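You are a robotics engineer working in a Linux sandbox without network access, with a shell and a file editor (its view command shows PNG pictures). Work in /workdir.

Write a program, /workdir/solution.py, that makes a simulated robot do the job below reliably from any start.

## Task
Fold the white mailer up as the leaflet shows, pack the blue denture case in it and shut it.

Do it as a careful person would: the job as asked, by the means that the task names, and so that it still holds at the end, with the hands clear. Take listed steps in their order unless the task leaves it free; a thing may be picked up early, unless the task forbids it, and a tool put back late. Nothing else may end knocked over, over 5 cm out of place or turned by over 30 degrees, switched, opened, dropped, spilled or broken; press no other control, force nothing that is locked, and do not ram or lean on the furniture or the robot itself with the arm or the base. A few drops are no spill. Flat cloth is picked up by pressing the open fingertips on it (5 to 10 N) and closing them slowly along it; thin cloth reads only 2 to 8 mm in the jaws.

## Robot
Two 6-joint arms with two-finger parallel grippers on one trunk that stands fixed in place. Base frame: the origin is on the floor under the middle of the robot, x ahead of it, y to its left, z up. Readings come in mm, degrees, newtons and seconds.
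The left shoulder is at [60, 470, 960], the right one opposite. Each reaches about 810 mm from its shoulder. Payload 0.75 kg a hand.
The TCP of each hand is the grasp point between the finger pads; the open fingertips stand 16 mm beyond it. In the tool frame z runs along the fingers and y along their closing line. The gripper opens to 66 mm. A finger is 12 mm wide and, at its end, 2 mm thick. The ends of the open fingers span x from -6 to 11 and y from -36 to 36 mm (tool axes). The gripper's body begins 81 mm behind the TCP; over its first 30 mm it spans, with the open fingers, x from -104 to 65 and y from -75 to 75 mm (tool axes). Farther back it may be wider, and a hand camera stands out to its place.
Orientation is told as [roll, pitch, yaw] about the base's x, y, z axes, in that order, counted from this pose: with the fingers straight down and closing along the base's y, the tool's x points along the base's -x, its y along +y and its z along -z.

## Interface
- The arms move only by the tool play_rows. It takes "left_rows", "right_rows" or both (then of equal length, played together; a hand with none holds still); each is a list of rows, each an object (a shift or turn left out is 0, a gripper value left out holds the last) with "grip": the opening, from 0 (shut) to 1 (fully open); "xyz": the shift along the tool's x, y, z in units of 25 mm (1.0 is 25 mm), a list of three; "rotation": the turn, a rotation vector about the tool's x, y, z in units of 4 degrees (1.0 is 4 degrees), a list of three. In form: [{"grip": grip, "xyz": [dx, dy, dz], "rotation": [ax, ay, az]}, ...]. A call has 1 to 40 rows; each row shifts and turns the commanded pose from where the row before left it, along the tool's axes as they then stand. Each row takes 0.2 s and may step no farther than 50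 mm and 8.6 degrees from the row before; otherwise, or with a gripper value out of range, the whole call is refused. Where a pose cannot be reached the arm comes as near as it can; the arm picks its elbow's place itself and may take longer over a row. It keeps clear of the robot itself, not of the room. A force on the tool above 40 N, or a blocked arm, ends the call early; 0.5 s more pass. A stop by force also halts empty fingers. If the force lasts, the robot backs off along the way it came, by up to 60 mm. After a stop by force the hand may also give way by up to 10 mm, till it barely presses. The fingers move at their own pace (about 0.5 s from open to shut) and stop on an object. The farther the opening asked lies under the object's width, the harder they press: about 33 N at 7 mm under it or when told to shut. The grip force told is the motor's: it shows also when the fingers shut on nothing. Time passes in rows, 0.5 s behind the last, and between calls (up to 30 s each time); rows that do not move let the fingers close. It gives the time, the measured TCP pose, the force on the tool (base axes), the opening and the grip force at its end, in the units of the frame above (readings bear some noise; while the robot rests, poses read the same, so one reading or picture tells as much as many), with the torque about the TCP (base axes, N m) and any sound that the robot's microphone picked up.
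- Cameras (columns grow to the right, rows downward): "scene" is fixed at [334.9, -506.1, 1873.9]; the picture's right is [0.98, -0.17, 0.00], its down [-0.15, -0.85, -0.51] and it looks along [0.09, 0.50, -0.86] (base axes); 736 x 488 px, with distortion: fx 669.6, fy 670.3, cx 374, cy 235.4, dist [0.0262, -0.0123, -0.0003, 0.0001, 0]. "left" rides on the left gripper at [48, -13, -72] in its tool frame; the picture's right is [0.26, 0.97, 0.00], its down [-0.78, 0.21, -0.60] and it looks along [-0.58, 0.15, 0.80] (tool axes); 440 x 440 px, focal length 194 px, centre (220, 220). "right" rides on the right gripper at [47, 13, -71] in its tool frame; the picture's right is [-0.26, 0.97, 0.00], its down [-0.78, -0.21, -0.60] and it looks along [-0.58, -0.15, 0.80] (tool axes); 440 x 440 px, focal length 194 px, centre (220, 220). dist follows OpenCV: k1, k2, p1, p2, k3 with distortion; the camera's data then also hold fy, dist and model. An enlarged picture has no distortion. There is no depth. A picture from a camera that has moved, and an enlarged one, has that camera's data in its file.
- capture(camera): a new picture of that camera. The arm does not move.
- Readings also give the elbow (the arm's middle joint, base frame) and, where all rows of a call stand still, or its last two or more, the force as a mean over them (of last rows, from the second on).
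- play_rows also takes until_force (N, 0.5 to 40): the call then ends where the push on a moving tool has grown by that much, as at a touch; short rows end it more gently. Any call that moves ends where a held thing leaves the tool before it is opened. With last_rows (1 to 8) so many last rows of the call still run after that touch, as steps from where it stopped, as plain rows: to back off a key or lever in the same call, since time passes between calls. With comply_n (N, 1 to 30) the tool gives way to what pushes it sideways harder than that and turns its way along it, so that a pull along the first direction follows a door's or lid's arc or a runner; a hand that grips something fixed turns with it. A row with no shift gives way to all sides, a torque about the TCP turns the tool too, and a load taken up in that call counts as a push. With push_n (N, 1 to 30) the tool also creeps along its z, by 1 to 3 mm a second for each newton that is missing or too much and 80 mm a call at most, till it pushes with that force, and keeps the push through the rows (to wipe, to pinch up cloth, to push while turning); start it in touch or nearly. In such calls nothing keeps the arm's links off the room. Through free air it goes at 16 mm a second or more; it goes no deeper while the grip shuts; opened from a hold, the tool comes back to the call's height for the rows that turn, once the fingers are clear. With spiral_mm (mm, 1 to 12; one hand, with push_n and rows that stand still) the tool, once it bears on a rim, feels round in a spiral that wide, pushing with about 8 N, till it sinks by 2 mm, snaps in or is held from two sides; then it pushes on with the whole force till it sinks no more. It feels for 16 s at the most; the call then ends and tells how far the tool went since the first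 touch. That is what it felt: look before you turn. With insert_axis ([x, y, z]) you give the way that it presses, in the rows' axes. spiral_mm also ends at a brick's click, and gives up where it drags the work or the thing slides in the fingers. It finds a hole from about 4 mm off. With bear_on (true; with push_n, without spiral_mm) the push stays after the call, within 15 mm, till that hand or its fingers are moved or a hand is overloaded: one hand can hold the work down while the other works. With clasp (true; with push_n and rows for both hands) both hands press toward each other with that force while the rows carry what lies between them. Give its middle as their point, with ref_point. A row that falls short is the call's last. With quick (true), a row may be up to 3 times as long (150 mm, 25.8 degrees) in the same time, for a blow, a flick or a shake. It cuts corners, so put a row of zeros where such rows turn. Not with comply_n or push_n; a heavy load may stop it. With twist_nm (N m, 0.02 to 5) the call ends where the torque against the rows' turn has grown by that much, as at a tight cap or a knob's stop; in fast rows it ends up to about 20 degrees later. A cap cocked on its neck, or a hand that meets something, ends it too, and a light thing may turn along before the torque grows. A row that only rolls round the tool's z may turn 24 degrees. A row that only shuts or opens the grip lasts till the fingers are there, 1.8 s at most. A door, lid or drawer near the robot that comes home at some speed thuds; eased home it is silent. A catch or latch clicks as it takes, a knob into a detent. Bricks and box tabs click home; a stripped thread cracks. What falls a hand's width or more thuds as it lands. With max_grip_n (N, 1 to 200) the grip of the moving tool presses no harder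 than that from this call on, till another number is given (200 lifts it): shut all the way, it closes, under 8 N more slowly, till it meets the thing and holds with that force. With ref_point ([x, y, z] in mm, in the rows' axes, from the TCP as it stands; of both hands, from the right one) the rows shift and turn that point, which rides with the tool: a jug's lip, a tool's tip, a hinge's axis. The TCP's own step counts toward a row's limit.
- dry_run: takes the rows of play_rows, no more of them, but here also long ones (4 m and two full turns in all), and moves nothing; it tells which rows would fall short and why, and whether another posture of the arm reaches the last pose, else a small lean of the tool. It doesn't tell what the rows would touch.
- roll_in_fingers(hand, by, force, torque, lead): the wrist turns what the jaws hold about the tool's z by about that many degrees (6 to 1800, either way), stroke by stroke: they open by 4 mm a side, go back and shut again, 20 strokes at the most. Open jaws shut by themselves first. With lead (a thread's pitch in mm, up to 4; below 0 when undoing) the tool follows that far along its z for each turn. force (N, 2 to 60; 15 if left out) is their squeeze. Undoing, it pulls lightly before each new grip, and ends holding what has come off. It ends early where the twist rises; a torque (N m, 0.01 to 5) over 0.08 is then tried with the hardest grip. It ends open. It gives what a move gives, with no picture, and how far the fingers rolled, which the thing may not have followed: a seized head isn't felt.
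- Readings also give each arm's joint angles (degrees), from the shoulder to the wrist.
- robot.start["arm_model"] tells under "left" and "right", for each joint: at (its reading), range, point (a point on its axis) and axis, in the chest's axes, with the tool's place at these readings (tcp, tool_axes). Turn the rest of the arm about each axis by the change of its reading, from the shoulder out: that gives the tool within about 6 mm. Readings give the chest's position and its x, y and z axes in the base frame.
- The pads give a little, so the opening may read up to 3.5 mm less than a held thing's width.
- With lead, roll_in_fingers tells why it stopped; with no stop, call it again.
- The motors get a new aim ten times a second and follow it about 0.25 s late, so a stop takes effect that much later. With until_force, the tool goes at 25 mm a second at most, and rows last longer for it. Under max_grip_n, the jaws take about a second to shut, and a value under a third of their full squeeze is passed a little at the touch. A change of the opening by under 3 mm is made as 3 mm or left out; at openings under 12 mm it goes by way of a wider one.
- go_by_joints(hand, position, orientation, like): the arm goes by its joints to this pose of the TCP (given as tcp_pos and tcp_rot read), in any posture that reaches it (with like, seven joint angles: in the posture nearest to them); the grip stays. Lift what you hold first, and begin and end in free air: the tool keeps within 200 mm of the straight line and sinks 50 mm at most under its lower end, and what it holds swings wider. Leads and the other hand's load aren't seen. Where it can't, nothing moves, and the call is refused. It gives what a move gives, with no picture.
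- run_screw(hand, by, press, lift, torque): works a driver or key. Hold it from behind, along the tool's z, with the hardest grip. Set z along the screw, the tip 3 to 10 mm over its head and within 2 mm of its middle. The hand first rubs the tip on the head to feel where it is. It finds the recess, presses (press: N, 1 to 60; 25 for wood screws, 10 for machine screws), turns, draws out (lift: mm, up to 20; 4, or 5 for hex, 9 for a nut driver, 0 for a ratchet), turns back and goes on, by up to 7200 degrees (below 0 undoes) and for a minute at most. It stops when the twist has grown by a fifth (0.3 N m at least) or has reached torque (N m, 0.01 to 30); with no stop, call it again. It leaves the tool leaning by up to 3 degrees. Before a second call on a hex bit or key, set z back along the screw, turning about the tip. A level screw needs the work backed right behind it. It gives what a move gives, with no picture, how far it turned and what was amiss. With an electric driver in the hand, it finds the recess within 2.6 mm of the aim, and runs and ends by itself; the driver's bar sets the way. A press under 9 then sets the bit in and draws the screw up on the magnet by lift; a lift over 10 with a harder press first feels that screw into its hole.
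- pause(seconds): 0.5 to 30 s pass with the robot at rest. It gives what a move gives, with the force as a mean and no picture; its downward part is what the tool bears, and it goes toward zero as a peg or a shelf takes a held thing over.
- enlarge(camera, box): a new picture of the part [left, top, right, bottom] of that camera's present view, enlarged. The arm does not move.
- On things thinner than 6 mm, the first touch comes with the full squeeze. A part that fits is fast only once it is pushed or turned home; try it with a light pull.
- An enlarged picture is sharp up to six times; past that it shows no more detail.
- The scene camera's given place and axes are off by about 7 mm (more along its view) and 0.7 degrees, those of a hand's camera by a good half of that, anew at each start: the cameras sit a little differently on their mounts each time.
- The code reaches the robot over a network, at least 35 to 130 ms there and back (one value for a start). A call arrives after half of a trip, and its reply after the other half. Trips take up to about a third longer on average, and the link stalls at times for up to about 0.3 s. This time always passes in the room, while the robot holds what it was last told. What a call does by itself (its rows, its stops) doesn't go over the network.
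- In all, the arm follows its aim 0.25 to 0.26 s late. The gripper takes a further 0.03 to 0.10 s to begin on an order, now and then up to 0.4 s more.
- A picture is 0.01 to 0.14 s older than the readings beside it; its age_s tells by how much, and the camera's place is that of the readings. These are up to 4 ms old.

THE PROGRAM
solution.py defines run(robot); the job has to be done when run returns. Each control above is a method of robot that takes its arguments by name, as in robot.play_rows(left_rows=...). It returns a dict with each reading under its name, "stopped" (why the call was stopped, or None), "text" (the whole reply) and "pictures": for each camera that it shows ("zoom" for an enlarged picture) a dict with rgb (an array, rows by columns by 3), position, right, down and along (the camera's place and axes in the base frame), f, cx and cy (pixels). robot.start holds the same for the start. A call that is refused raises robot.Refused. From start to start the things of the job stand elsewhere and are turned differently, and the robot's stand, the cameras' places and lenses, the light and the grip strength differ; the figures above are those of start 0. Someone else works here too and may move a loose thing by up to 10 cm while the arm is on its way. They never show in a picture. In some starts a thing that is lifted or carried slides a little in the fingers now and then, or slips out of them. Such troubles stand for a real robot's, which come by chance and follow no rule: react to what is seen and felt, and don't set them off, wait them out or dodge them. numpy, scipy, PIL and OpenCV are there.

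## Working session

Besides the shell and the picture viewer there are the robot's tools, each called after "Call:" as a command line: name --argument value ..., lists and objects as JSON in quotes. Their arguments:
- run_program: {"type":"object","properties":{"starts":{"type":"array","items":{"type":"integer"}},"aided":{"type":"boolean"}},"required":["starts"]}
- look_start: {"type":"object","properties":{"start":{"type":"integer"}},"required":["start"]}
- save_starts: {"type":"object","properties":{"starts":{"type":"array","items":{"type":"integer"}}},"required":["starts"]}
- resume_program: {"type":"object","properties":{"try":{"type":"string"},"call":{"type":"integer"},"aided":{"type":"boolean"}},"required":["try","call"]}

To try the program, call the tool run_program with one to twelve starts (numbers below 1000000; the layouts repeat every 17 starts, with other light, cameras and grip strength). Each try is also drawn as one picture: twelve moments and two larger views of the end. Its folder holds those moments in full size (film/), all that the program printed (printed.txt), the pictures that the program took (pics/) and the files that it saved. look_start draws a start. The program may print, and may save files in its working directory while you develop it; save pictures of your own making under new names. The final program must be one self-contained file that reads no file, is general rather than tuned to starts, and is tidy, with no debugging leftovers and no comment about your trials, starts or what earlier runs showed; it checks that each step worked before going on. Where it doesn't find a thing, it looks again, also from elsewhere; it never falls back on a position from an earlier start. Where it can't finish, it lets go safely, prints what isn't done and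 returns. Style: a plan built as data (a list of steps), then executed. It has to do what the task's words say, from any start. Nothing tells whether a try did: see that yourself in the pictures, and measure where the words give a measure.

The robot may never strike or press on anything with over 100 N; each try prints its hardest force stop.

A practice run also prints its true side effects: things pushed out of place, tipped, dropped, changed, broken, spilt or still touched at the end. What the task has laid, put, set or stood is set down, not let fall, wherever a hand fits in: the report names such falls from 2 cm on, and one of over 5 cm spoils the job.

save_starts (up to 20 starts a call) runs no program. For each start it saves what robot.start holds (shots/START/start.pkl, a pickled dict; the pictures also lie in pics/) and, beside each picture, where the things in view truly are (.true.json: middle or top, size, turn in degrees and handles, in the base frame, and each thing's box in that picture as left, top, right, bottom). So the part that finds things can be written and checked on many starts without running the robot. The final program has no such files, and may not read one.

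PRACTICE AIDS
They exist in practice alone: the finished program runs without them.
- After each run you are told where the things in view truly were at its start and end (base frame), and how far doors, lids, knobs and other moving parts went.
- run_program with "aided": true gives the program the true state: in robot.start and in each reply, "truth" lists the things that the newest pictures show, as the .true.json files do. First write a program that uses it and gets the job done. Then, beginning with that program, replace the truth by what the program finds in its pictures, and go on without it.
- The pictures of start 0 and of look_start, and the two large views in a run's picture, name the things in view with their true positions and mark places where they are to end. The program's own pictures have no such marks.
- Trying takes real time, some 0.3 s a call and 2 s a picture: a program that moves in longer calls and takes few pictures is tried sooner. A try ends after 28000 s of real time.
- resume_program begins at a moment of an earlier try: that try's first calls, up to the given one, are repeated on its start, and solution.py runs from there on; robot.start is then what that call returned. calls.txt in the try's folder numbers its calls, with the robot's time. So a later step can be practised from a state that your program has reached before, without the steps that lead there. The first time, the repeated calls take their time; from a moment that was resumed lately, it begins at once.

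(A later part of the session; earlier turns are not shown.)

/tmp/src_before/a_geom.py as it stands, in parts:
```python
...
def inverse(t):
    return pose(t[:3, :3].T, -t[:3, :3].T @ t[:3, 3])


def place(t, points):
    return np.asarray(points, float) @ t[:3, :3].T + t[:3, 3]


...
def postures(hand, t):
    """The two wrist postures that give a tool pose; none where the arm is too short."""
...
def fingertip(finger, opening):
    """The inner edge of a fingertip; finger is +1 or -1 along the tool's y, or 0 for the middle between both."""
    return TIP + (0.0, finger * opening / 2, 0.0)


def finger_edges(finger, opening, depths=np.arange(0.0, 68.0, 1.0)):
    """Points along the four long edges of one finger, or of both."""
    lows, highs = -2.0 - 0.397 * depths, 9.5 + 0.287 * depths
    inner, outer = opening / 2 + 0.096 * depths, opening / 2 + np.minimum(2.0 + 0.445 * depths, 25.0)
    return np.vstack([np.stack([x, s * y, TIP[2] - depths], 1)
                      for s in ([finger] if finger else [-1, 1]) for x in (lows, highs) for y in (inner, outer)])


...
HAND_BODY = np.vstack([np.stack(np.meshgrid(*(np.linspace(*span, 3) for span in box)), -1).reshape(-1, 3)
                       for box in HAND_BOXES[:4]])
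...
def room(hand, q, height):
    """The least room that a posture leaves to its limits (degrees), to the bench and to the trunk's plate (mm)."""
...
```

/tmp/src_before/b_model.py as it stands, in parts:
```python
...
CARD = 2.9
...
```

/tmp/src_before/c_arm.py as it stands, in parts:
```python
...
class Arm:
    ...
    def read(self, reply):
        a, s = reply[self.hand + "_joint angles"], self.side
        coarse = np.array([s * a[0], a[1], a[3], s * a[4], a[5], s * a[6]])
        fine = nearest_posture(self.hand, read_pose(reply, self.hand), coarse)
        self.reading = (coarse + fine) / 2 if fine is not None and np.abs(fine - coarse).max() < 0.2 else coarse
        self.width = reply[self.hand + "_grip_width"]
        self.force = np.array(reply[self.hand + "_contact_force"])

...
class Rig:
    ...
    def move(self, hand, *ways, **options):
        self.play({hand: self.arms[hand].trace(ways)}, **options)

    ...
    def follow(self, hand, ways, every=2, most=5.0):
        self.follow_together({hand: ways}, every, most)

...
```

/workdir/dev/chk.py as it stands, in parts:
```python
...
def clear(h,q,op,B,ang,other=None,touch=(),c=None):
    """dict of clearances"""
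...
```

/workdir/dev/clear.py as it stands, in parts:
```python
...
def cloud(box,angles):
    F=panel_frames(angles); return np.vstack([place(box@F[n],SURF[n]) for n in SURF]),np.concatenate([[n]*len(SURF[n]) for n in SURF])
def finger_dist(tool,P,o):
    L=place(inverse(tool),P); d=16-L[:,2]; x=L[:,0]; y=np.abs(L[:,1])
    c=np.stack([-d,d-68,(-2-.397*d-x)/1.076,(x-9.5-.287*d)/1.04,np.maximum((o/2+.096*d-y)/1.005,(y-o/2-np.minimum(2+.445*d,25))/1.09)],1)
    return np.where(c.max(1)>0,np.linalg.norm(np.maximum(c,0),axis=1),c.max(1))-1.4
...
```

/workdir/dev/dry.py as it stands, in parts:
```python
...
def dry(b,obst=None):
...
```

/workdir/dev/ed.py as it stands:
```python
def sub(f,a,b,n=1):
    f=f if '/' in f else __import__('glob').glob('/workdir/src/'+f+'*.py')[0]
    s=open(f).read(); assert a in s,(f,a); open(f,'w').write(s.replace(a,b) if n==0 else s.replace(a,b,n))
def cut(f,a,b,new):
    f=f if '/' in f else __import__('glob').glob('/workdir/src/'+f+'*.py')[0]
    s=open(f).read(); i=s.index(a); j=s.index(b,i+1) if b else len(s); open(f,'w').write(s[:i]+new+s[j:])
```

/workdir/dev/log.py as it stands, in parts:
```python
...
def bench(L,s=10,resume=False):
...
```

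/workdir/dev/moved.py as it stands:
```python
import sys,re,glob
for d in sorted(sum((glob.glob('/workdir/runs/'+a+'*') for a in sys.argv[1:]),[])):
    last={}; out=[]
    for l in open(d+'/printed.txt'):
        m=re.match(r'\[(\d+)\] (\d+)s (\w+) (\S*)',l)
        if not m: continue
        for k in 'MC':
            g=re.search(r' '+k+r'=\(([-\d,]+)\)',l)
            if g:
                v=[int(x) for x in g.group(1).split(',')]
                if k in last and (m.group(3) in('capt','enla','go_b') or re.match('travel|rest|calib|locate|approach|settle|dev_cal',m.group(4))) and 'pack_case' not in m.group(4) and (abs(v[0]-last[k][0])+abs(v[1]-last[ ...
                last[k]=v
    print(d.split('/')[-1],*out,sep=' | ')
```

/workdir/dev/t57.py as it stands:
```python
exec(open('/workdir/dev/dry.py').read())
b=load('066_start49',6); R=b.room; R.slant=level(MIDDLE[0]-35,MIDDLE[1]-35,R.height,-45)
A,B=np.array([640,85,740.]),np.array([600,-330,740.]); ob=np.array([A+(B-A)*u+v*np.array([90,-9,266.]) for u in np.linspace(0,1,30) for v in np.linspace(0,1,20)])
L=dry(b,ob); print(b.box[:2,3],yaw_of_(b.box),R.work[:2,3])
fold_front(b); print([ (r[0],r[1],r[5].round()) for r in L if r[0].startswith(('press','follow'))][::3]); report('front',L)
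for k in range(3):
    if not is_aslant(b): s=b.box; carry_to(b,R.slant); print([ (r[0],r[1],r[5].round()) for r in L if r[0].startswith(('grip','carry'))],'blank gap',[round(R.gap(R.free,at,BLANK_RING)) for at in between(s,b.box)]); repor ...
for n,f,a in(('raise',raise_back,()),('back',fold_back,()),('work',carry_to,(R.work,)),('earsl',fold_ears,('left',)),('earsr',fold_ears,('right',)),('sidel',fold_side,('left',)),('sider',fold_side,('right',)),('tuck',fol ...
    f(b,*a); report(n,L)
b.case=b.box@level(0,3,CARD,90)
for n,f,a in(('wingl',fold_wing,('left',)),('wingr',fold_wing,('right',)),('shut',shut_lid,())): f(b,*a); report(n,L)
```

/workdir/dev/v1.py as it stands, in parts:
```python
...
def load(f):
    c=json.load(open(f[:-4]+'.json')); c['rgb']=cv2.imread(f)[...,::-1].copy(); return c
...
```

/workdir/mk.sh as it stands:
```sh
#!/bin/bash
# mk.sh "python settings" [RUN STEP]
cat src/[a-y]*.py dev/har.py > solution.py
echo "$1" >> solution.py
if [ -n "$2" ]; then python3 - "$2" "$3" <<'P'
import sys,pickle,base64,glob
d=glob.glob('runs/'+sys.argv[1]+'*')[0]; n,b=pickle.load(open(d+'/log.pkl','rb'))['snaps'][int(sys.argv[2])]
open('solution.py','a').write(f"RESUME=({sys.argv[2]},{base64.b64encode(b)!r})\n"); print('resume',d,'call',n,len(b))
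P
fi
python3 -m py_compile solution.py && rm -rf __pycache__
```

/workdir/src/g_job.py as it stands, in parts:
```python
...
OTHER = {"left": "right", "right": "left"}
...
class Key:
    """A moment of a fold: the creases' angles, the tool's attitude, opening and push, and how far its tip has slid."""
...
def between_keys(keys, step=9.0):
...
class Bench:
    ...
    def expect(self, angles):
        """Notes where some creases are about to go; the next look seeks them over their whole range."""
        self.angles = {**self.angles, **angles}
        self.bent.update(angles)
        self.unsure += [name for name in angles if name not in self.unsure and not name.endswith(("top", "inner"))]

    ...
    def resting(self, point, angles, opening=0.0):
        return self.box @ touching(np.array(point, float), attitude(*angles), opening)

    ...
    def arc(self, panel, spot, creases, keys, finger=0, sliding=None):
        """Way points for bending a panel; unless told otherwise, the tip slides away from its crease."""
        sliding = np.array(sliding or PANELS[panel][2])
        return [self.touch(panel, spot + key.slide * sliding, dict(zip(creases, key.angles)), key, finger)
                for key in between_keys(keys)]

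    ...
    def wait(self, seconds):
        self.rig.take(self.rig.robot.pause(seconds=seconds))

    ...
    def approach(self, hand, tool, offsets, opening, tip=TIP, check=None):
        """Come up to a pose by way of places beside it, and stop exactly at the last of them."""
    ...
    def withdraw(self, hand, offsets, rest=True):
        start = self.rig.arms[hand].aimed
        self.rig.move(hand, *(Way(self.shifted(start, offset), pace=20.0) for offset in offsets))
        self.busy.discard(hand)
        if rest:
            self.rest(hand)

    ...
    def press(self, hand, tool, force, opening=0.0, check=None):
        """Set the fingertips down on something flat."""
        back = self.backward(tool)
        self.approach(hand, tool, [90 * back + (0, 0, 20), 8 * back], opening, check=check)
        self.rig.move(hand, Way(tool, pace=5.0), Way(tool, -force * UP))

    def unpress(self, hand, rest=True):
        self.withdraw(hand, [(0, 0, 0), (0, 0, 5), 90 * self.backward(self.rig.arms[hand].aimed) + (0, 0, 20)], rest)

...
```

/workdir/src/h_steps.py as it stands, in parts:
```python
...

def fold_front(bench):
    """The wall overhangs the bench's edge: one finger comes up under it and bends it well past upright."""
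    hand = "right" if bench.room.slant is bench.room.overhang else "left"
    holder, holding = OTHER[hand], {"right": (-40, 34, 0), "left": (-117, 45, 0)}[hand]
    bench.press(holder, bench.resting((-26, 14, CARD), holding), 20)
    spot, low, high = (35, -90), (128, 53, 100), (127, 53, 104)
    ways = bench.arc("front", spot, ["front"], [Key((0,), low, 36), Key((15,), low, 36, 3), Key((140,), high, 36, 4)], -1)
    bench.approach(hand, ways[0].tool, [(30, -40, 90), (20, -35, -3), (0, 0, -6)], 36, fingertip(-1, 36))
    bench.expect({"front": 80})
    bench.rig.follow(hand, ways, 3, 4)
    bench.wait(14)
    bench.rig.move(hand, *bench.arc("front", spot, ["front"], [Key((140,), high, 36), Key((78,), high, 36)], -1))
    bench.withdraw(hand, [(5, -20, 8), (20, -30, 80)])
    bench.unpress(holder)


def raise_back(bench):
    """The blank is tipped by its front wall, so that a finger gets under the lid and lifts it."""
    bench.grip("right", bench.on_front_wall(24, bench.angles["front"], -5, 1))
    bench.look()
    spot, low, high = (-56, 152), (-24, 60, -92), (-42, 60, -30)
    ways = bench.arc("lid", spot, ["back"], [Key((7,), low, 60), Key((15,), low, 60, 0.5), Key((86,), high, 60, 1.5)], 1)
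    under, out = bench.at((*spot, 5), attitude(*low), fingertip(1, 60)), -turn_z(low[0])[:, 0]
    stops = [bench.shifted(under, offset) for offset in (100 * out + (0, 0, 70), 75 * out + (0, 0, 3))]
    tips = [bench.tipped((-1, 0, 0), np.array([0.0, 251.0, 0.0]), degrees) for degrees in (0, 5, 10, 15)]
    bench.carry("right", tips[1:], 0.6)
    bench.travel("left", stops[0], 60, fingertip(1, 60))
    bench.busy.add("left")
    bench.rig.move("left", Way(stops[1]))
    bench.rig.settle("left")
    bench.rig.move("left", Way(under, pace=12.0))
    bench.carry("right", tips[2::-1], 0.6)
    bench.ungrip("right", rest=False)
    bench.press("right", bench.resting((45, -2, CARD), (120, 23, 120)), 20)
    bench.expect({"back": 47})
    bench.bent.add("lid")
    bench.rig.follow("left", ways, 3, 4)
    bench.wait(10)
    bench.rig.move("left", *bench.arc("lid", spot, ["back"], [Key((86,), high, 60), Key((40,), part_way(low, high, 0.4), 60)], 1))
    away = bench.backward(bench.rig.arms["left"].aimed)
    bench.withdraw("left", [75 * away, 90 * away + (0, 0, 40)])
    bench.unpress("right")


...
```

```bash
cd /workdir && cat > dev/t58.py <<'P'
exec(open('/workdir/dev/dry.py').read()); exec(open('/workdir/dev/clear.py').read())
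b=load('066_start49',6); c=load('066_start35',6)
def test(b,hand,spot,low,high,finger):
    keys=between_keys([Key((0,), low, 36), Key((15,), low, 36, 3), Key((140,), high, 36, 4)])
    ways=b.arc("front", spot, ["front"],[Key((0,), low, 36), Key((15,), low, 36, 3), Key((140,), high, 36, 4)],finger)
    qs=[postures(hand,w.tool)[0] for w in ways]; low_=min(place(inverse(b.box)@w.tool,np.vstack([finger_edges(0,36),HAND_BODY]))[:,2].min() for w in ways[5:])
    up=[finger_dist(w.tool,cloud(b.box,{'front':k.angles[0]})[0],36).min() for w,k in zip(ways,keys)]
    # other finger vs card
    def other(w,k):
        P=cloud(b.box,{'front':k.angles[0]})[0]; L=place(inverse(w.tool),P); P=P[L[:,1]*finger<0]; return finger_dist(w.tool,P,36).min()
    print(hand,low,high,finger,'q',qs[0].round(),qs[-1].round(),'room',round(min(room(hand,q,700) for q in qs)),'lowest',round(low_),'other finger',round(min(other(w,k) for w,k in zip(ways,keys))))
test(c,'right',(35,-90),(128,53,100),(127,53,104),-1)
for h in(128,110,95,150):
    for r,f in((100,-1),(-100,1),(-80,1),(80,-1)): test(b,'left',(35,-90),(h,53,r),(h,53,r),f)
P
OMP_NUM_THREADS=1 python3 dev/t58.py
```

```text
right (128, 53, 100) (127, 53, 104) -1 q [ 43.  40. 123. 133.  40. -64.] [ 43.  37. 110. 116.  31. -38.] room 2 lowest 22 other finger 8
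left (128, 53, 100) (128, 53, 100) -1 q [ -39.   36.  146. -168.   56.  -79.] [ -50.   26.  140. -179.   39.  -80.] room -44 lowest 22 other finger 8
left (128, 53, -100) (128, 53, -100) 1 q [ -35.   38.  145. -165.   56.   81.] [ -47.   26.  140. -175.   39.   78.] room -40 lowest 19 other finger 2
left (128, 53, -80) (128, 53, -80) 1 q [ -37.   36.  146. -166.   55.  101.] [ -48.   26.  140. -177.   39.   99.] room -42 lowest 22 other finger 10
left (128, 53, 80) (128, 53, 80) -1 q [ -37.   39.  145. -167.   57.  -99.] [ -48.   26.  140. -177.   39. -101.] room -42 lowest 18 other finger -1
left (110, 53, 100) (110, 53, 100) -1 q [ -27.   35.  143. -136.   51.  -82.] [ -39.   27.  137. -142.   40.  -92.] room -16 lowest 23 other finger 15
left (110, 53, -100) (110, 53, -100) 1 q [ -24.   36.  140. -134.   51.   77.] [ -37.   28.  136. -138.   40.   66.] room -3 lowest 22 other finger 10
left (110, 53, -80) (110, 53, -80) 1 q [ -26.   34.  142. -135.   50.   97.] [ -38.   27.  136. -140.   40.   87.] room -5 lowest 23 other finger 15
left (110, 53, 80) (110, 53, 80) -1 q [ -26.   36.  141. -135.   51. -102.] [ -38.   27.  136. -140.   40. -113.] room -10 lowest 22 other finger 9
left (95, 53, 100) (95, 53, 100) -1 q [ -21.   36.  136. -111.   50.  -90.] [ -33.   29.  132. -113.   43. -102.] room 7 lowest 23 other finger 14
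left (95, 53, -100) (95, 53, -100) 1 q [ -19.   36.  134. -108.   49.   68.] [ -31.   30.  129. -110.   43.   55.] room 25 lowest 23 other finger 13
left (95, 53, -80) (95, 53, -80) 1 q [ -20.   36.  135. -109.   49.   89.] [ -32.   29.  130. -112.   43.   76.] room 23 lowest 23 other finger 14
left (95, 53, 80) (95, 53, 80) -1 q [ -20.   36.  135. -109.   49. -111.] [ -32.   29.  130. -112.   43. -124.] room 12 lowest 23 other finger 13
left (150, 53, 100) (150, 53, 100) -1 q [-55.  37. 144. 154.  54. -80.] [-62.  27. 136. 136.  40. -65.] room -36 lowest 14 other finger 8
left (150, 53, -100) (150, 53, -100) 1 q [-52.  39. 145. 158.  56.  78.] [-60.  27. 137. 140.  40.  93.] room -24 lowest 12 other finger 0
left (150, 53, -80) (150, 53, -80) 1 q [-53.  37. 145. 156.  54.  99.] [-61.  27. 137. 138.  39. 114.] room -21 lowest 15 other finger 6
left (150, 53, 80) (150, 53, 80) -1 q [ -53.   38.  144.  156.   55. -101.] [-61.  27. 136. 138.  40. -86.] room -22 lowest 9 other finger -1
```

```bash
cd /workdir && python3 - <<'P'
exec(open('/workdir/dev/ed.py').read())
cut('h','def fold_front(bench):','def raise_back','''FRONT_FOLDS = {  # by the folding hand: its lower finger, its first and last attitude, and the attitude of the other hand
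    "right": (-1, (128, 53, 100), (127, 53, 104), (-40, 34, 0)),
    "left": (1, (92, 53, -88), (92, 53, -88), (-117, 45, 0)),
}


def fold_front(bench):
    """The wall overhangs the bench's edge: one finger comes up under it and bends it well past upright."""
    hand = "right" if bench.box[0, 0] > 0 else "left"
    finger, low, high, holding = FRONT_FOLDS[hand]

    def arc(*keys):
        return bench.arc("front", (35, -90), ["front"], keys, finger)

    bench.press(OTHER[hand], bench.resting((-26, 14, CARD), holding), 20)
    ways = arc(Key((0,), low, 36), Key((15,), low, 36, 3), Key((140,), high, 36, 4))
    bench.approach(hand, ways[0].tool, [(30, -40, 90), (20, -35, -3), (0, 0, -6)], 36, fingertip(finger, 36))
    bench.expect({"front": 80})
    bench.rig.follow(hand, ways, 3, 4)
    bench.wait(14)
    bench.rig.move(hand, *arc(Key((140,), high, 36), Key((78,), high, 36)))
    bench.withdraw(hand, [(5, -20, 8), (20, -30, 80)])
    bench.unpress(OTHER[hand])


''')
P
OMP_NUM_THREADS=1 python3 dev/t57.py
```

```text
[369.6 126.6] -178.95085968251672 [388.  52.]
[('press<fold_front', 'r', array([ 59.,  56.,  71.,  23.,   9., -26.])), ('follow<fold_front', 'l', array([ -23.,   27.,  133., -100.,   47.,   67.])), ('follow<fold_front', 'l', array([ -31.,   30.,  128., -106.,   44.,   66.]))]
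front | room 2 r:approach<press | arms 20 l:fold_front<<module> | obst 175 r:rest<withdraw
[('grip<carry_to', 'l', array([-32.,  39.,  90., -19.,  60., -21.])), ('grip<carry_to', 'l', array([-32.,  39.,  90., -19.,  60., -21.])), ('carry<carry_to', 'l', array([ -60.,   28.,  110.,    6.,   24., -158.]))] blank gap [89, 94, 94, 79, 54, 37, 29, 33, 30]
carry | room 14 l:withdraw<ungrip | arms 532 l:withdraw<ungrip | obst 154 l:grip<carry_to
[358.   49.9] -85.18525790475503
[('grip<carry_to', 'r', array([ 63.,  39.,  88.,  -1.,  34., 148.])), ('grip<carry_to', 'r', array([ 63.,  39.,  88.,  -1.,  34., 148.])), ('carry<carry_to', 'r', array([51., 38., 92., 21., 41., 80.]))] blank gap [30, 32, 35, 40, 49, 61, 73, 84, 90]
carry | room 23 r:grip<carry_to | arms 297 r:travel<approach | obst 172 r:rest<withdraw
[353.  17.] -44.99999999999999
raise | room 10 l:raise_back<<module> | arms 77 l:follow<raise_back | obst 161 r:rest<withdraw
back | room 19 l:follow<fold_back | arms 143 l:follow<fold_back | obst 84 r:press<fold_back
work | room 28 r:carry<carry_to | arms 305 r:withdraw<ungrip | obst 175 r:travel<approach
earsl | room 1 l:approach<fold_ear | arms 49 l:follow<fold_ear | obst 192 l:approach<fold_ear
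earsr | room 8 r:approach<fold_ear | arms 49 r:follow<fold_ear | obst 54 r:approach<fold_ear
sidel | room 10 l:follow<roll_side | arms 9 l:withdraw<pinch_side | obst 177 r:rest<withdraw
sider | room 18 r:pinch_side<roll_side | arms 13 r:pinch_side<roll_side | obst 109 r:get_under_side<roll_side
tuck | room -9 r:follow<fold_tuck | arms 121 r:grip<fold_tuck | obst 104 r:fold_tuck<<module>
wingl | room 16 l:fold_wing<<module> | arms 10 l:follow<fold_wing | obst 192 r:rest<withdraw
wingr | room 17 l:withdraw<leave_case | arms 10 r:follow<fold_wing | obst 75 r:travel<approach
shut | room 19 l:follow<shut_lid | arms 32 l:shut_lid<<module> | obst 153 r:travel<approach
```

```bash
cd /workdir && sed -i 's/(92, 53, -88), (-117, 45, 0))/(92, 53, -88), (-105, 37, 0))/' src/h_steps.py && OMP_NUM_THREADS=1 python3 dev/t57.py | sed -n 2,3p && ./mk.sh "USE_TRUTH=False"
```

```text
[('press<fold_front', 'r', array([ 56.,  59.,  59.,  25.,  29., -38.])), ('follow<fold_front', 'l', array([ -23.,   27.,  133., -100.,   47.,   67.])), ('follow<fold_front', 'l', array([ -31.,   30.,  128., -106.,   44.,   66.]))]
front | room 11 r:press<fold_front | arms 23 l:fold_front<<module> | obst 167 r:rest<withdraw
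```

Call:
run_program --starts '[66,56,63,57,50,47]' --aided true

```text
start 66: the program ran to its end; ended at 1272 s after 697 calls; force stops 0; side effects: none; picture: runs/067_start66/film.png
truly, at the start (base frame, mm): white mailer middle [378.0, -49.0, 741.0], turned -112.0 degrees; blue denture case middle [407.0, -329.0, 754.0], turned 130.0 degrees; white mailer inside top [382.0, -50.0, 743.0], turned -112.0 degrees; flask middle middle [394.0, -510.0, 750.0], turned -90.0 degrees; white mailer right inner wall middle [318.0, -201.0, 741.0], turned to -0.0 degrees (shut 90.0, open 0.0); flask bottom middle [304.0, -510.0, 754.0], turned -90.0 degrees; flask lid middle [484.0, -510.0, 745.0], turned -90.0 degrees; white mailer right back ear middle [413.0, -167.0, 741.0], turned to 0.0 degrees (shut 90.0, open 0.0); white mailer right wall top middle [328.0, -174.0, 741.0], turned to -0.0 degrees (shut 90.0, open 0.0); white mailer right lid wing middle [490.0, -186.0, 741.0], turned to 0.0 degrees (shut 90.0, open 0.0); white mailer front wall middle [306.0, -20.0, 741.0], turned to 0.0 degrees (shut 90.0, open 0.0); white mailer right outer wall middle [339.0, -146.0, 741.0], turned to -0.0 degrees (shut 90.0, open 0.0); white mailer left front ear middle [342.0, 70.0, 741.0], turned to -0.0 degrees (shut 90.0, open 0.0); white mailer left outer wall middle [417.0, 49.0, 741.0], turned to -0.0 degrees (shut 90.0, open 0.0); white mailer right front ear middle [271.0, -111.0, 741.0], turned to -0.0 degrees (shut 90.0, open 0.0); white mailer left wall top middle [428.0, 77.0, 741.0], turned to -0.0 degrees (shut 90.0, open 0.0)
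truly, at the end (base frame, mm): white mailer middle [385.0, 54.0, 741.0], turned -78.0 degrees; white mailer inside top [389.0, 54.0, 743.0], turned -78.0 degrees; flask middle middle [394.0, -510.0, 750.0], turned -90.0 degrees; flask bottom middle [304.0, -510.0, 754.0], turned -90.0 degrees; white mailer left wall top middle [370.0, 127.0, 794.0], turned to 94.2 degrees (shut 90.0, open 0.0); flask lid middle [484.0, -510.0, 745.0], turned -90.0 degrees; white mailer left outer wall middle [369.0, 131.0, 768.0], turned to 89.5 degrees (shut 90.0, open 0.0); white mailer left lid wing middle [372.0, 119.0, 773.0], turned to 89.8 degrees (shut 90.0, open 0.0); white mailer left front ear middle [341.0, 121.0, 767.0], turned to 89.4 degrees (shut 90.0, open 0.0); white mailer left inner wall middle [371.0, 124.0, 768.0], turned to 85.0 degrees (shut 90.0, open 0.0); white mailer left back ear middle [398.0, 133.0, 766.0], turned to 89.4 degrees (shut 90.0, open 0.0); flask middle middle [394.0, -635.0, 750.0], turned -90.0 degrees; flask bottom middle [304.0, -635.0, 754.0], turned -90.0 degrees; white mailer lid middle [386.0, 54.0, 792.0], turned to 91.4 degrees (shut 90.0, open 0.0); flask lid middle [484.0, -635.0, 745.0], turned -90.0 degrees; white mailer tuck flap middle [337.0, 44.0, 767.0], turned to 88.1 degrees (shut 90.0, open 0.0)
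truly, parts that move: white mailer right inner wall turns from 90 (shut) to 0 (open) degrees: -0 at the start, -0 to 110.5 on the way, 85.2 at the end; white mailer right back ear turns from 90 (shut) to 0 (open) degrees: 0 at the start, -6.7 to 153.1 on the way, 89.4 at the end; white mailer right wall top turns from 90 (shut) to 0 (open) degrees: -0 at the start, -0.2 to 98.3 on the way, 94 at the end; white mailer right lid wing turns from 90 (shut) to 0 (open) degrees: 0 at the start, 0 to 151.2 on the way, 89.8 at the end; white mailer front wall turns from 90 (shut) to 0 (open) degrees: 0 at the start, 0 to 141.9 on the way, 89.3 at the end; white mailer right outer wall turns from 90 (shut) to 0 (open) degrees: -0 at the start, -0 to 90.5 on the way, 89.5 at the end; white mailer left front ear turns from 90 (shut) to 0 (open) degrees: -0 at the start, -15.1 to 157.3 on the way, 89.4 at the end; white mailer left outer wall turns from 90 (shut) to 0 (open) degrees: -0 at the start, -0 to 90.6 on the way, 89.5 at the end
                                                                                                                                                                                                                                                                                                                                                                                                                                                                                                                                                                                                                                                                                                                                                                                                                                                                                                                                                                                                                                                                                                                                                                                                                                                                                                                                                                                                           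                                                                                                                                                                                                                                                                                                                                                                                                                                                                                                                                                                                                                                                                                                                                                                                                                                                                                                                                                                                                           
0@0 1@2 2@54 3@57() 4@58(4,4,4) 5@126 6@160 7@185(E,E,7) 8@242 9@265 10@280 11@333 12@385 13@441 14@493 15@532 16@556 17@577(9,17) 18@625 19@660 | calls 697 t 1271 cpu 99 |

start 56: the program ran to its end; ended at 1215 s after 691 calls; force stops 0; side effects: none; picture: runs/067_start56/film.png
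truly, at the start (base frame, mm): white mailer middle [339.0, 190.0, 741.0], turned -62.0 degrees; blue denture case middle [586.0, 35.0, 754.0], turned 112.0 degrees; white mailer inside top [342.0, 192.0, 743.0], turned -62.0 degrees; leaflet middle [603.0, 489.0, 873.0], turned -44.0 degrees; white mailer left lid wing middle [434.0, 339.0, 741.0], turned to 0.0 degrees (shut 90.0, open 0.0); white mailer left back ear middle [360.0, 312.0, 741.0], turned to 0.0 degrees (shut 90.0, open 0.0); white mailer left inner wall middle [261.0, 334.0, 741.0], turned to -0.0 degrees (shut 90.0, open 0.0); white mailer left wall top middle [275.0, 309.0, 741.0], turned to -0.0 degrees (shut 90.0, open 0.0); white mailer lid middle [475.0, 263.0, 741.0], turned to -0.0 degrees (shut 90.0, open 0.0); white mailer left outer wall middle [289.0, 282.0, 741.0], turned to -0.0 degrees (shut 90.0, open 0.0); white mailer tuck flap middle [539.0, 297.0, 741.0], turned to -0.0 degrees (shut 90.0, open 0.0); white mailer back wall middle [407.0, 227.0, 741.0], turned to -0.0 degrees (shut 90.0, open 0.0); white mailer left front ear middle [225.0, 239.0, 741.0], turned to -0.0 degrees (shut 90.0, open 0.0); white mailer right lid wing middle [516.0, 188.0, 741.0], turned to 0.0 degrees (shut 90.0, open 0.0); white mailer right back ear middle [452.0, 141.0, 741.0], turned to 0.0 degrees (shut 90.0, open 0.0); white mailer front wall middle [270.0, 153.0, 741.0], turned to 0.0 degrees (shut 90.0, open 0.0)
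truly, at the end (base frame, mm): white mailer middle [392.0, 61.0, 741.0], turned -78.0 degrees; blue denture case middle [392.0, 71.0, 757.0], turned -175.0 degrees; white mailer inside top [396.0, 62.0, 743.0], turned -78.0 degrees; white mailer left wall top middle [377.0, 135.0, 794.0], turned to 94.2 degrees (shut 90.0, open 0.0); white mailer left outer wall middle [376.0, 138.0, 768.0], turned to 89.5 degrees (shut 90.0, open 0.0); white mailer left lid wing middle [379.0, 128.0, 773.0], turned to 88.8 degrees (shut 90.0, open 0.0); white mailer left front ear middle [348.0, 129.0, 767.0], turned to 89.4 degrees (shut 90.0, open 0.0); white mailer left inner wall middle [378.0, 131.0, 768.0], turned to 85.0 degrees (shut 90.0, open 0.0); leaflet middle [603.0, 489.0, 873.0], turned -44.0 degrees; white mailer lid middle [393.0, 62.0, 792.0], turned to 91.4 degrees (shut 90.0, open 0.0); white mailer front wall middle [341.0, 51.0, 768.0], turned to 89.3 degrees (shut 90.0, open 0.0); white mailer tuck flap middle [344.0, 52.0, 767.0], turned to 88.0 degrees (shut 90.0, open 0.0); white mailer back wall middle [442.0, 72.0, 768.0], turned to 91.1 degrees (shut 90.0, open 0.0); white mailer right wall top middle [407.0, -12.0, 794.0], turned to 94.2 degrees (shut 90.0, open 0.0)
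truly, parts that move: white mailer left lid wing turns from 90 (shut) to 0 (open) degrees: 0 at the start, 0 to 148.9 on the way, 88.8 at the end; white mailer left back ear turns from 90 (shut) to 0 (open) degrees: 0 at the start, -6.3 to 146.1 on the way, 89.4 at the end; white mailer left inner wall turns from 90 (shut) to 0 (open) degrees: -0 at the start, -0 to 110.8 on the way, 85 at the end; white mailer left wall top turns from 90 (shut) to 0 (open) degrees: -0 at the start, -0 to 95.1 on the way, 94.2 at the end; white mailer lid turns from 90 (shut) to 0 (open) degrees: -0 at the start, -21.9 to 91.4 on the way, 91.4 at the end; white mailer left outer wall turns from 90 (shut) to 0 (open) degrees: -0 at the start, -0 to 90.6 on the way, 89.5 at the end; white mailer tuck flap turns from 90 (shut) to 0 (open) degrees: -0 at the start, -0 to 120.6 on the way, 88 at the end; white mailer back wall turns from 90 (shut) to 0 (open) degrees: -0 at the start, -0 to 138.9 on the way, 91.1 at the end
                                                                                                                                                                                                                                                                                                                                                                                                                                                                                                                                                                                                                                                                                                                                                                                                                                                                                                                                                                                                                                                                                                                                                                                                                                                                                                                                                                                                                                    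                                                                                                                                                                                                                                                                                                                                                                                                                                                                                                                                                                                                                                                                                                                                                                                                                                                                                                                             
0@0 1@2 2@55 3@58 4@73(4,4,4) 5@134 6@167 7@192 8@224 9@248 10@259 11@311 12@361 13@418 14@470 15@508(15,15) 16@549 17@571(9,17) 18@620 19@653 | calls 691 t 1215 cpu 86 | 672:stopped in row 1 (left hand): the held thing left

start 63: the program ran to its end; ended at 1254 s after 701 calls; force stops 0; side effects: none; picture: runs/067_start63/film.png
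truly, at the start (base frame, mm): white mailer middle [328.0, 250.0, 741.0], turned -57.0 degrees; blue denture case middle [528.0, 101.0, 754.0], turned 94.0 degrees; white mailer inside top [331.0, 252.0, 743.0], turned -57.0 degrees; white mailer left back ear middle [339.0, 373.0, 741.0], turned to 0.0 degrees (shut 90.0, open 0.0); white mailer left lid wing middle [411.0, 407.0, 741.0], turned to 0.0 degrees (shut 90.0, open 0.0); white mailer left wall top middle [254.0, 363.0, 741.0], turned to -0.0 degrees (shut 90.0, open 0.0); white mailer left inner wall middle [238.0, 387.0, 741.0], turned to -0.0 degrees (shut 90.0, open 0.0); white mailer left outer wall middle [270.0, 338.0, 741.0], turned to -0.0 degrees (shut 90.0, open 0.0); white mailer back wall middle [393.0, 293.0, 741.0], turned to -0.0 degrees (shut 90.0, open 0.0); white mailer lid middle [457.0, 335.0, 741.0], turned to -0.0 degrees (shut 90.0, open 0.0); white mailer tuck flap middle [518.0, 374.0, 741.0], turned to -0.0 degrees (shut 90.0, open 0.0); white mailer left front ear middle [211.0, 290.0, 741.0], turned to -0.0 degrees (shut 90.0, open 0.0); leaflet middle [640.0, 445.0, 873.0], turned -46.0 degrees; white mailer right lid wing middle [505.0, 263.0, 741.0], turned to 0.0 degrees (shut 90.0, open 0.0); white mailer front wall middle [263.0, 208.0, 741.0], turned to 0.0 degrees (shut 90.0, open 0.0); white mailer right back ear middle [445.0, 211.0, 741.0], turned to 0.0 degrees (shut 90.0, open 0.0)
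truly, at the end (base frame, mm): white mailer middle [393.0, 50.0, 741.0], turned -81.0 degrees; blue denture case middle [397.0, 48.0, 757.0], turned -175.0 degrees; white mailer left wall top middle [381.0, 124.0, 794.0], turned to 94.2 degrees (shut 90.0, open 0.0); white mailer left outer wall middle [380.0, 128.0, 768.0], turned to 89.5 degrees (shut 90.0, open 0.0); white mailer left lid wing middle [383.0, 117.0, 773.0], turned to 89.5 degrees (shut 90.0, open 0.0); white mailer left front ear middle [352.0, 120.0, 767.0], turned to 89.4 degrees (shut 90.0, open 0.0); white mailer left inner wall middle [382.0, 121.0, 768.0], turned to 85.0 degrees (shut 90.0, open 0.0); leaflet middle [640.0, 445.0, 873.0], turned -46.0 degrees; white mailer lid middle [393.0, 50.0, 792.0], turned to 91.4 degrees (shut 90.0, open 0.0); white mailer front wall middle [342.0, 42.0, 768.0], turned to 89.3 degrees (shut 90.0, open 0.0); white mailer tuck flap middle [345.0, 43.0, 767.0], turned to 88.1 degrees (shut 90.0, open 0.0); white mailer back wall middle [443.0, 58.0, 768.0], turned to 91.1 degrees (shut 90.0, open 0.0)
truly, parts that move: white mailer left back ear turns from 90 (shut) to 0 (open) degrees: 0 at the start, -6.7 to 147.7 on the way, 89.4 at the end; white mailer left lid wing turns from 90 (shut) to 0 (open) degrees: 0 at the start, 0 to 150.9 on the way, 89.5 at the end; white mailer left wall top turns from 90 (shut) to 0 (open) degrees: -0 at the start, -0 to 95.1 on the way, 94.2 at the end; white mailer left inner wall turns from 90 (shut) to 0 (open) degrees: -0 at the start, -0 to 111.1 on the way, 85 at the end; white mailer left outer wall turns from 90 (shut) to 0 (open) degrees: -0 at the start, -0 to 90.7 on the way, 89.5 at the end; white mailer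 back wall turns from 90 (shut) to 0 (open) degrees: -0 at the start, -0 to 139.4 on the way, 91.1 at the end; white mailer lid turns from 90 (shut) to 0 (open) degrees: -0 at the start, -23.1 to 91.5 on the way, 91.4 at the end; white mailer tuck flap turns from 90 (shut) to 0 (open) degrees: -0 at the start, -0 to 121.4 on the way, 88.1 at the end
                                                                                                                                                                                                                                                                                                                                                                                                                                                                                                                                                                                                                                                                                                                                                                                                                                                                                                                                                                                                                                                                                                                                                                                                                                                                                                                                                                                                                                                                                                                                                                                                                                                                                                                                                                                                                                                                                                                                                                                                                                                                                                                                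                                                                                                                                                                                                                                                                                        
0@0 1@2 2@56 3@59 4@76(4,4) 5@122 6@156 7@183 8@216 9@237 10@250 11@300 12@351 13@409 14@457 15@495(15,9,15) 16@562 17@583(9,17) 18@630 19@664 | calls 701 t 1254 cpu 91 |

start 57: the program ran to its end; ended at 1168 s after 665 calls; force stops 0; side effects: none; picture: runs/067_start57/film.png
truly, at the start (base frame, mm): white mailer middle [379.0, 151.0, 741.0], turned -38.0 degrees; blue denture case middle [551.0, 9.0, 754.0], turned 140.0 degrees; white mailer inside top [381.0, 154.0, 743.0], turned -38.0 degrees; white mailer left back ear middle [349.0, 271.0, 741.0], turned to 0.0 degrees (shut 90.0, open 0.0); white mailer left lid wing middle [406.0, 326.0, 741.0], turned to 0.0 degrees (shut 90.0, open 0.0); white mailer left wall top middle [272.0, 233.0, 741.0], turned to -0.0 degrees (shut 90.0, open 0.0); white mailer left outer wall middle [296.0, 215.0, 741.0], turned to -0.0 degrees (shut 90.0, open 0.0); white mailer left inner wall middle [249.0, 251.0, 741.0], turned to -0.0 degrees (shut 90.0, open 0.0); white mailer back wall middle [427.0, 213.0, 741.0], turned to -0.0 degrees (shut 90.0, open 0.0); white mailer lid middle [473.0, 273.0, 741.0], turned to -0.0 degrees (shut 90.0, open 0.0); white mailer tuck flap middle [518.0, 330.0, 741.0], turned to -0.0 degrees (shut 90.0, open 0.0); white mailer left front ear middle [255.0, 150.0, 741.0], turned to -0.0 degrees (shut 90.0, open 0.0); white mailer front wall middle [331.0, 89.0, 741.0], turned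 to 0.0 degrees (shut 90.0, open 0.0); white mailer right front ear middle [409.0, 31.0, 741.0], turned to -0.0 degrees (shut 90.0, open 0.0); white mailer right lid wing middle [542.0, 221.0, 741.0], turned to 0.0 degrees (shut 90.0, open 0.0); white mailer right back ear middle [502.0, 152.0, 741.0], turned to 0.0 degrees (shut 90.0, open 0.0)
truly, at the end (base frame, mm): white mailer middle [395.0, 62.0, 741.0], turned -79.0 degrees; blue denture case middle [397.0, 71.0, 757.0], turned -178.0 degrees; white mailer inside top [399.0, 63.0, 743.0], turned -79.0 degrees; white mailer left wall top middle [380.0, 136.0, 794.0], turned to 94.1 degrees (shut 90.0, open 0.0); white mailer left outer wall middle [379.0, 139.0, 768.0], turned to 89.5 degrees (shut 90.0, open 0.0); white mailer left lid wing middle [382.0, 128.0, 773.0], turned to 90.5 degrees (shut 90.0, open 0.0); white mailer left inner wall middle [381.0, 132.0, 768.0], turned to 85.1 degrees (shut 90.0, open 0.0); white mailer left front ear middle [351.0, 130.0, 767.0], turned to 89.4 degrees (shut 90.0, open 0.0); white mailer right wall top middle [409.0, -12.0, 794.0], turned to 94.1 degrees (shut 90.0, open 0.0); leaflet middle [707.0, 339.0, 873.0], turned -60.0 degrees; white mailer right front ear middle [381.0, -17.0, 767.0], turned to 89.4 degrees (shut 90.0, open 0.0)
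truly, parts that move: white mailer left back ear turns from 90 (shut) to 0 (open) degrees: 0 at the start, -7.3 to 148.6 on the way, 89.4 at the end; white mailer left lid wing turns from 90 (shut) to 0 (open) degrees: 0 at the start, 0 to 152.5 on the way, 90.5 at the end; white mailer left wall top turns from 90 (shut) to 0 (open) degrees: -0 at the start, -0 to 94.6 on the way, 94.1 at the end; white mailer left outer wall turns from 90 (shut) to 0 (open) degrees: -0 at the start, -0 to 90.6 on the way, 89.5 at the end; white mailer left inner wall turns from 90 (shut) to 0 (open) degrees: -0 at the start, -0 to 111.1 on the way, 85.1 at the end; white mailer back wall turns from 90 (shut) to 0 (open) degrees: -0 at the start, -0 to 139.7 on the way, 91.1 at the end; white mailer lid turns from 90 (shut) to 0 (open) degrees: -0 at the start, -20.2 to 91.5 on the way, 91.5 at the end; white mailer tuck flap turns from 90 (shut) to 0 (open) degrees: -0 at the start, -0.1 to 123.6 on the way, 88 at the end
                                                                                                                                                                                                                                                                                                                                                                                                                                                                                                                                                                                                                                                                                                                                                                                                                                                                                                                                                                                                                                                                                                                                                                                                                                                                                                                                                                                                                                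                                                                                                                                                                                                                                                                                                                                                                                                                                                                                                                                                                                                                                                                                                                                                                                                                                                                                                                                                                                          
0@0 1@2 2@57 3@60 4@74(4,4) 5@117 6@150 7@175 8@207 9@230 10@242 11@292 12@342 13@400 14@449 15@489(15,15) 16@531 17@552(9,17) 18@596 19@629 | calls 665 t 1168 cpu 82 |

start 50: the program ran to its end; ended at 1201 s after 676 calls; force stops 0; side effects: none; picture: runs/067_start50/film.png
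truly, at the start (base frame, mm): white mailer middle [307.0, 134.0, 741.0], turned -51.0 degrees; blue denture case middle [498.0, 41.0, 754.0], turned -58.0 degrees; white mailer inside top [310.0, 136.0, 743.0], turned -51.0 degrees; white mailer right front ear middle [308.0, 10.0, 741.0], turned to -0.0 degrees (shut 90.0, open 0.0); white mailer right inner wall middle [409.0, 6.0, 741.0], turned to -0.0 degrees (shut 90.0, open 0.0); white mailer right wall top middle [391.0, 29.0, 741.0], turned to -0.0 degrees (shut 90.0, open 0.0); white mailer right outer wall middle [372.0, 52.0, 741.0], turned to -0.0 degrees (shut 90.0, open 0.0); white mailer front wall middle [246.0, 85.0, 741.0], turned to 0.0 degrees (shut 90.0, open 0.0); white mailer right back ear middle [427.0, 106.0, 741.0], turned to 0.0 degrees (shut 90.0, open 0.0); white mailer back wall middle [368.0, 183.0, 741.0], turned to -0.0 degrees (shut 90.0, open 0.0); white mailer left lid wing middle [374.0, 298.0, 741.0], turned to 0.0 degrees (shut 90.0, open 0.0); flask bottom middle [576.0, -146.0, 754.0], turned -45.0 degrees; white mailer right lid wing middle [482.0, 164.0, 741.0], turned to 0.0 degrees (shut 90.0, open 0.0); leaflet middle [622.0, 384.0, 873.0], turned -49.0 degrees; white mailer left back ear middle [306.0, 258.0, 741.0], turned to 0.0 degrees (shut 90.0, open 0.0); white mailer lid middle [427.0, 230.0, 741.0], turned to -0.0 degrees (shut 90.0, open 0.0)
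truly, at the end (base frame, mm): white mailer middle [388.0, 53.0, 741.0], turned -79.0 degrees; blue denture case middle [391.0, 47.0, 757.0], turned 11.0 degrees; white mailer left wall top middle [374.0, 127.0, 794.0], turned to 94.2 degrees (shut 90.0, open 0.0); white mailer left outer wall middle [373.0, 131.0, 768.0], turned to 89.5 degrees (shut 90.0, open 0.0); white mailer left lid wing middle [376.0, 120.0, 773.0], turned to 89.2 degrees (shut 90.0, open 0.0); white mailer left front ear middle [345.0, 122.0, 767.0], turned to 89.4 degrees (shut 90.0, open 0.0); white mailer left inner wall middle [375.0, 124.0, 768.0], turned to 85.0 degrees (shut 90.0, open 0.0); leaflet middle [622.0, 384.0, 873.0], turned -49.0 degrees; white mailer lid middle [389.0, 54.0, 792.0], turned to 91.4 degrees (shut 90.0, open 0.0); white mailer back wall middle [438.0, 63.0, 768.0], turned to 91.1 degrees (shut 90.0, open 0.0); white mailer front wall middle [337.0, 44.0, 768.0], turned to 89.3 degrees (shut 90.0, open 0.0); white mailer tuck flap middle [340.0, 44.0, 767.0], turned to 88.0 degrees (shut 90.0, open 0.0); white mailer right wall top middle [403.0, -20.0, 794.0], turned to 93.9 degrees (shut 90.0, open 0.0); white mailer right front ear middle [374.0, -26.0, 767.0], turned to 89.4 degrees (shut 90.0, open 0.0); white mailer right outer wall middle [403.0, -24.0, 768.0], turned to 89.5 degrees (shut 90.0, open 0.0); flask bottom middle [576.0, -146.0, 754.0], turned -45.0 degrees
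truly, parts that move: white mailer right front ear turns from 90 (shut) to 0 (open) degrees: -0 at the start, -1.5 to 157.2 on the way, 89.4 at the end; white mailer right inner wall turns from 90 (shut) to 0 (open) degrees: -0 at the start, -0.2 to 110.6 on the way, 85.3 at the end; white mailer right wall top turns from 90 (shut) to 0 (open) degrees: -0 at the start, -0.2 to 98.1 on the way, 93.9 at the end; white mailer right outer wall turns from 90 (shut) to 0 (open) degrees: -0 at the start, -0 to 90.5 on the way, 89.5 at the end; white mailer front wall turns from 90 (shut) to 0 (open) degrees: 0 at the start, 0 to 135.1 on the way, 89.3 at the end; white mailer right back ear turns from 90 (shut) to 0 (open) degrees: 0 at the start, -6.8 to 152.5 on the way, 89.4 at the end; white mailer back wall turns from 90 (shut) to 0 (open) degrees: -0 at the start, -0 to 139.5 on the way, 91.1 at the end; white mailer left lid wing turns from 90 (shut) to 0 (open) degrees: 0 at the start, 0 to 150.3 on the way, 89.2 at the end
                                                                                                                                                                                                                                                                                                                                                                                                                                                                                                                                                                                                                                                                                                                                                                                                                                                                                                                                                                                                                                                                                                                                                                                                                                                                                                                                                                                                             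                                                                                                                                                                                                                                                                                                                                                                                                                                                                                                                                                                                                                                                                                                                                                                                                                                                                                                                                                                                                             
0@0 1@2 2@55 3@58 4@76(4,4) 5@120 6@155 7@181 8@213 9@234 10@247 11@297 12@348 13@404 14@452 15@493(15,15) 16@540 17@561(9,17) 18@608 19@640 | calls 676 t 1200 cpu 83 |

start 47: the program ran to its end; ended at 1244 s after 700 calls; force stops 0; side effects: none; picture: runs/067_start47/film.png
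truly, at the start (base frame, mm): white mailer middle [308.0, 107.0, 741.0], turned -17.0 degrees; blue denture case middle [566.0, 18.0, 754.0], turned 72.0 degrees; white mailer inside top [309.0, 111.0, 743.0], turned -17.0 degrees; white mailer lid middle [352.0, 255.0, 741.0], turned to -0.0 degrees (shut 90.0, open 0.0); white mailer back wall middle [330.0, 182.0, 741.0], turned to -0.0 degrees (shut 90.0, open 0.0); white mailer front wall middle [286.0, 33.0, 741.0], turned to 0.0 degrees (shut 90.0, open 0.0); white mailer right lid wing middle [435.0, 231.0, 741.0], turned to 0.0 degrees (shut 90.0, open 0.0); white mailer left lid wing middle [270.0, 281.0, 741.0], turned to 0.0 degrees (shut 90.0, open 0.0); white mailer tuck flap middle [373.0, 325.0, 741.0], turned to -0.0 degrees (shut 90.0, open 0.0); white mailer right back ear middle [423.0, 153.0, 741.0], turned to 0.0 degrees (shut 90.0, open 0.0); white mailer right front ear middle [379.0, 6.0, 741.0], turned to -0.0 degrees (shut 90.0, open 0.0); white mailer left back ear middle [237.0, 209.0, 741.0], turned to 0.0 degrees (shut 90.0, open 0.0); white mailer left front ear middle [193.0, 62.0, 741.0], turned to -0.0 degrees (shut 90.0, open 0.0); white mailer right outer wall middle [409.0, 77.0, 741.0], turned to -0.0 degrees (shut 90.0, open 0.0); white mailer left outer wall middle [207.0, 138.0, 741.0], turned to -0.0 degrees (shut 90.0, open 0.0); white mailer right wall top middle [437.0, 69.0, 741.0], turned to -0.0 degrees (shut 90.0, open 0.0)
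truly, at the end (base frame, mm): white mailer middle [384.0, 54.0, 741.0], turned -80.0 degrees; blue denture case middle [385.0, 64.0, 757.0], turned -177.0 degrees; leaflet middle [571.0, 487.0, 873.0], turned -47.0 degrees; white mailer right wall top middle [397.0, -20.0, 794.0], turned to 94.0 degrees (shut 90.0, open 0.0); white mailer left wall top middle [371.0, 128.0, 794.0], turned to 94.2 degrees (shut 90.0, open 0.0); white mailer right front ear middle [368.0, -26.0, 767.0], turned to 89.4 degrees (shut 90.0, open 0.0); white mailer right outer wall middle [398.0, -24.0, 768.0], turned to 89.5 degrees (shut 90.0, open 0.0)
truly, parts that move: white mailer lid turns from 90 (shut) to 0 (open) degrees: -0 at the start, -23.1 to 91.3 on the way, 91.2 at the end; white mailer back wall turns from 90 (shut) to 0 (open) degrees: -0 at the start, -0 to 139.6 on the way, 91.3 at the end; white mailer front wall turns from 90 (shut) to 0 (open) degrees: 0 at the start, 0 to 139.2 on the way, 89.2 at the end; white mailer right lid wing turns from 90 (shut) to 0 (open) degrees: 0 at the start, 0 to 149.6 on the way, 88.8 at the end; white mailer left lid wing turns from 90 (shut) to 0 (open) degrees: 0 at the start, 0 to 150.4 on the way, 89.2 at the end; white mailer tuck flap turns from 90 (shut) to 0 (open) degrees: -0 at the start, -0 to 119.8 on the way, 88.3 at the end; white mailer right back ear turns from 90 (shut) to 0 (open) degrees: 0 at the start, -7 to 154.6 on the way, 89.4 at the end; white mailer right front ear turns from 90 (shut) to 0 (open) degrees: -0 at the start, -9.5 to 152.9 on the way, 89.4 at the end
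                                                                                                                                                                                                                                                                                                                                                                                                                                                                                                                                                                                                                                                                                                                                                                                                                                                                                                                                                                                                                                                                                                                                                                                                                                                                                                                                                                                                                                                                                                                                                                                                                                                                                                                                                                                                                                                                                                                                                                                                                                                                                                                                                                                                                                                                                                                                                                                                                       
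0@0 1@2 2@56 3@59 4@74(4,4) 5@115 6@148 7@174 8@209 9@230 10@242 11@291 12@344 13@401 14@454 15@492(15,9,15) 16@559 17@581(9,17) 18@629 19@664 | calls 700 t 1244 cpu 103 |
```

```bash
cd /workdir && ls runs | tail -7 && cat > dev/end.py <<'P'
import sys,glob,pickle,numpy as np
for d in sorted(sum((glob.glob('/workdir/runs/'+a+'*') for a in sys.argv[1:]),[])):
    D=pickle.load(open(d+'/log.pkl','rb')); T={}; rel={}; starts=sorted((n,s) for s,(n,_) in D['snaps'].items())
    for e in D['log']:
        now={t['name']:t for t in e['reply'].get('truth',[])}; T.update(now)
        if 'blue denture case' in now and 'white mailer' in now:
            m,c=now['white mailer'],now['blue denture case']; a=np.radians(m['yaw']); v=np.subtract(c['centre'],m['centre'])
            x,y=v[0]*np.cos(a)+v[1]*np.sin(a),-v[0]*np.sin(a)+v[1]*np.cos(a); t=(c['yaw']-m['yaw'])%180-90
            rel[max(s for n,s in starts if n<e['n'])]=(round(x),round(y-3.5),round(t),c['tilt'])
    print(d.split('/')[-1],{k:v for k,v in rel.items() if k>=15},{k[13:]:round(t['now']) for k,t in T.items() if 'now' in t and not 84<t['now']<95})
P
python3 dev/end.py 066 067; python3 dev/moved.py 067
```

```text
066_start49
067_start47
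067_start50
067_start56
067_start57
067_start63
067_start66
066_start35 {15: (-1, 2, -90, 0), 16: (-9, -1, -8, 0), 17: (-10, -1, -9, 0), 18: (-9, -1, -9, 0), 19: (-7, 0, -9, 0)} {}
066_start36 {15: (-2, -2, -90, 0), 16: (7, -2, 3, 0), 17: (6, -1, 4, 0), 18: (5, -1, 4, 0), 19: (6, -2, 4, 0)} {}
066_start39 {15: (110, 163, -80, 0)} {'left lid wing': 3, 'lid': -10, 'tuck flap': 67, 'right lid wing': 0}
066_start41 {15: (0, -3, -90, 0), 16: (-10, -1, -8, 0), 17: (-10, -2, -7, 0), 18: (-8, 0, -8, 0), 19: (-9, -1, -7, 0)} {}
066_start45 {15: (-1, -4, -89, 0), 16: (-12, -1, -5, 0), 17: (-12, -2, -5, 0), 18: (-12, -2, -6, 0), 19: (-13, -1, -6, 0)} {}
066_start46 {15: (-6, -4, -90, 0), 16: (-37, 14, 84, 53)} {'left lid wing': 4, 'lid': -10, 'tuck flap': 65, 'right lid wing': 0}
066_start49 {} {'right lid wing': 0, 'right back ear': 0, 'right inner wall': 0, 'right wall top': 0, 'right outer wall': 0, 'tuck flap': 0, 'lid': 0, 'back wall': 0, 'left inner wall': 0, 'left front ear': 0, 'left wall top': 0, 'left outer wall': 0, 'left back ear': 0, 'front wall': 0, 'left lid wing': 0, 'right front ear': 0}
067_start47 {15: (-4, -7, 86, 0), 16: (-10, 0, -9, 0), 17: (-10, 0, -8, 0), 18: (-11, -1, -7, 0), 19: (-10, -1, -7, 0)} {}
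067_start50 {15: (-1, 0, -90, 0), 16: (6, 1, -2, 0), 17: (5, -2, -1, 0), 18: (7, -2, -1, 0), 19: (6, -2, 0, 0)} {}
067_start56 {15: (-2, -1, -89, 0), 16: (-11, -1, -6, 0), 17: (-11, -3, -7, 0), 18: (-10, -2, -7, 0), 19: (-10, -1, -7, 0)} {}
067_start57 {15: (-3, 2, -90, 0), 16: (-10, 0, -8, 0), 17: (-9, -1, -8, 0), 18: (-9, 0, -10, 0), 19: (-8, 0, -9, 0)} {}
067_start63 {15: (1, -4, -90, 0), 16: (2, 0, -4, 0), 17: (2, 1, -3, 0), 18: (3, 1, -3, 0), 19: (3, 0, -4, 0)} {}
067_start66 {15: (0, 0, -89, 0), 16: (2, 3, -5, 0), 17: (2, 1, -5, 0), 18: (2, 1, -5, 0), 19: (3, 1, -5, 0)} {}
067_start47
067_start50
067_start56
067_start57
067_start63
067_start66
```

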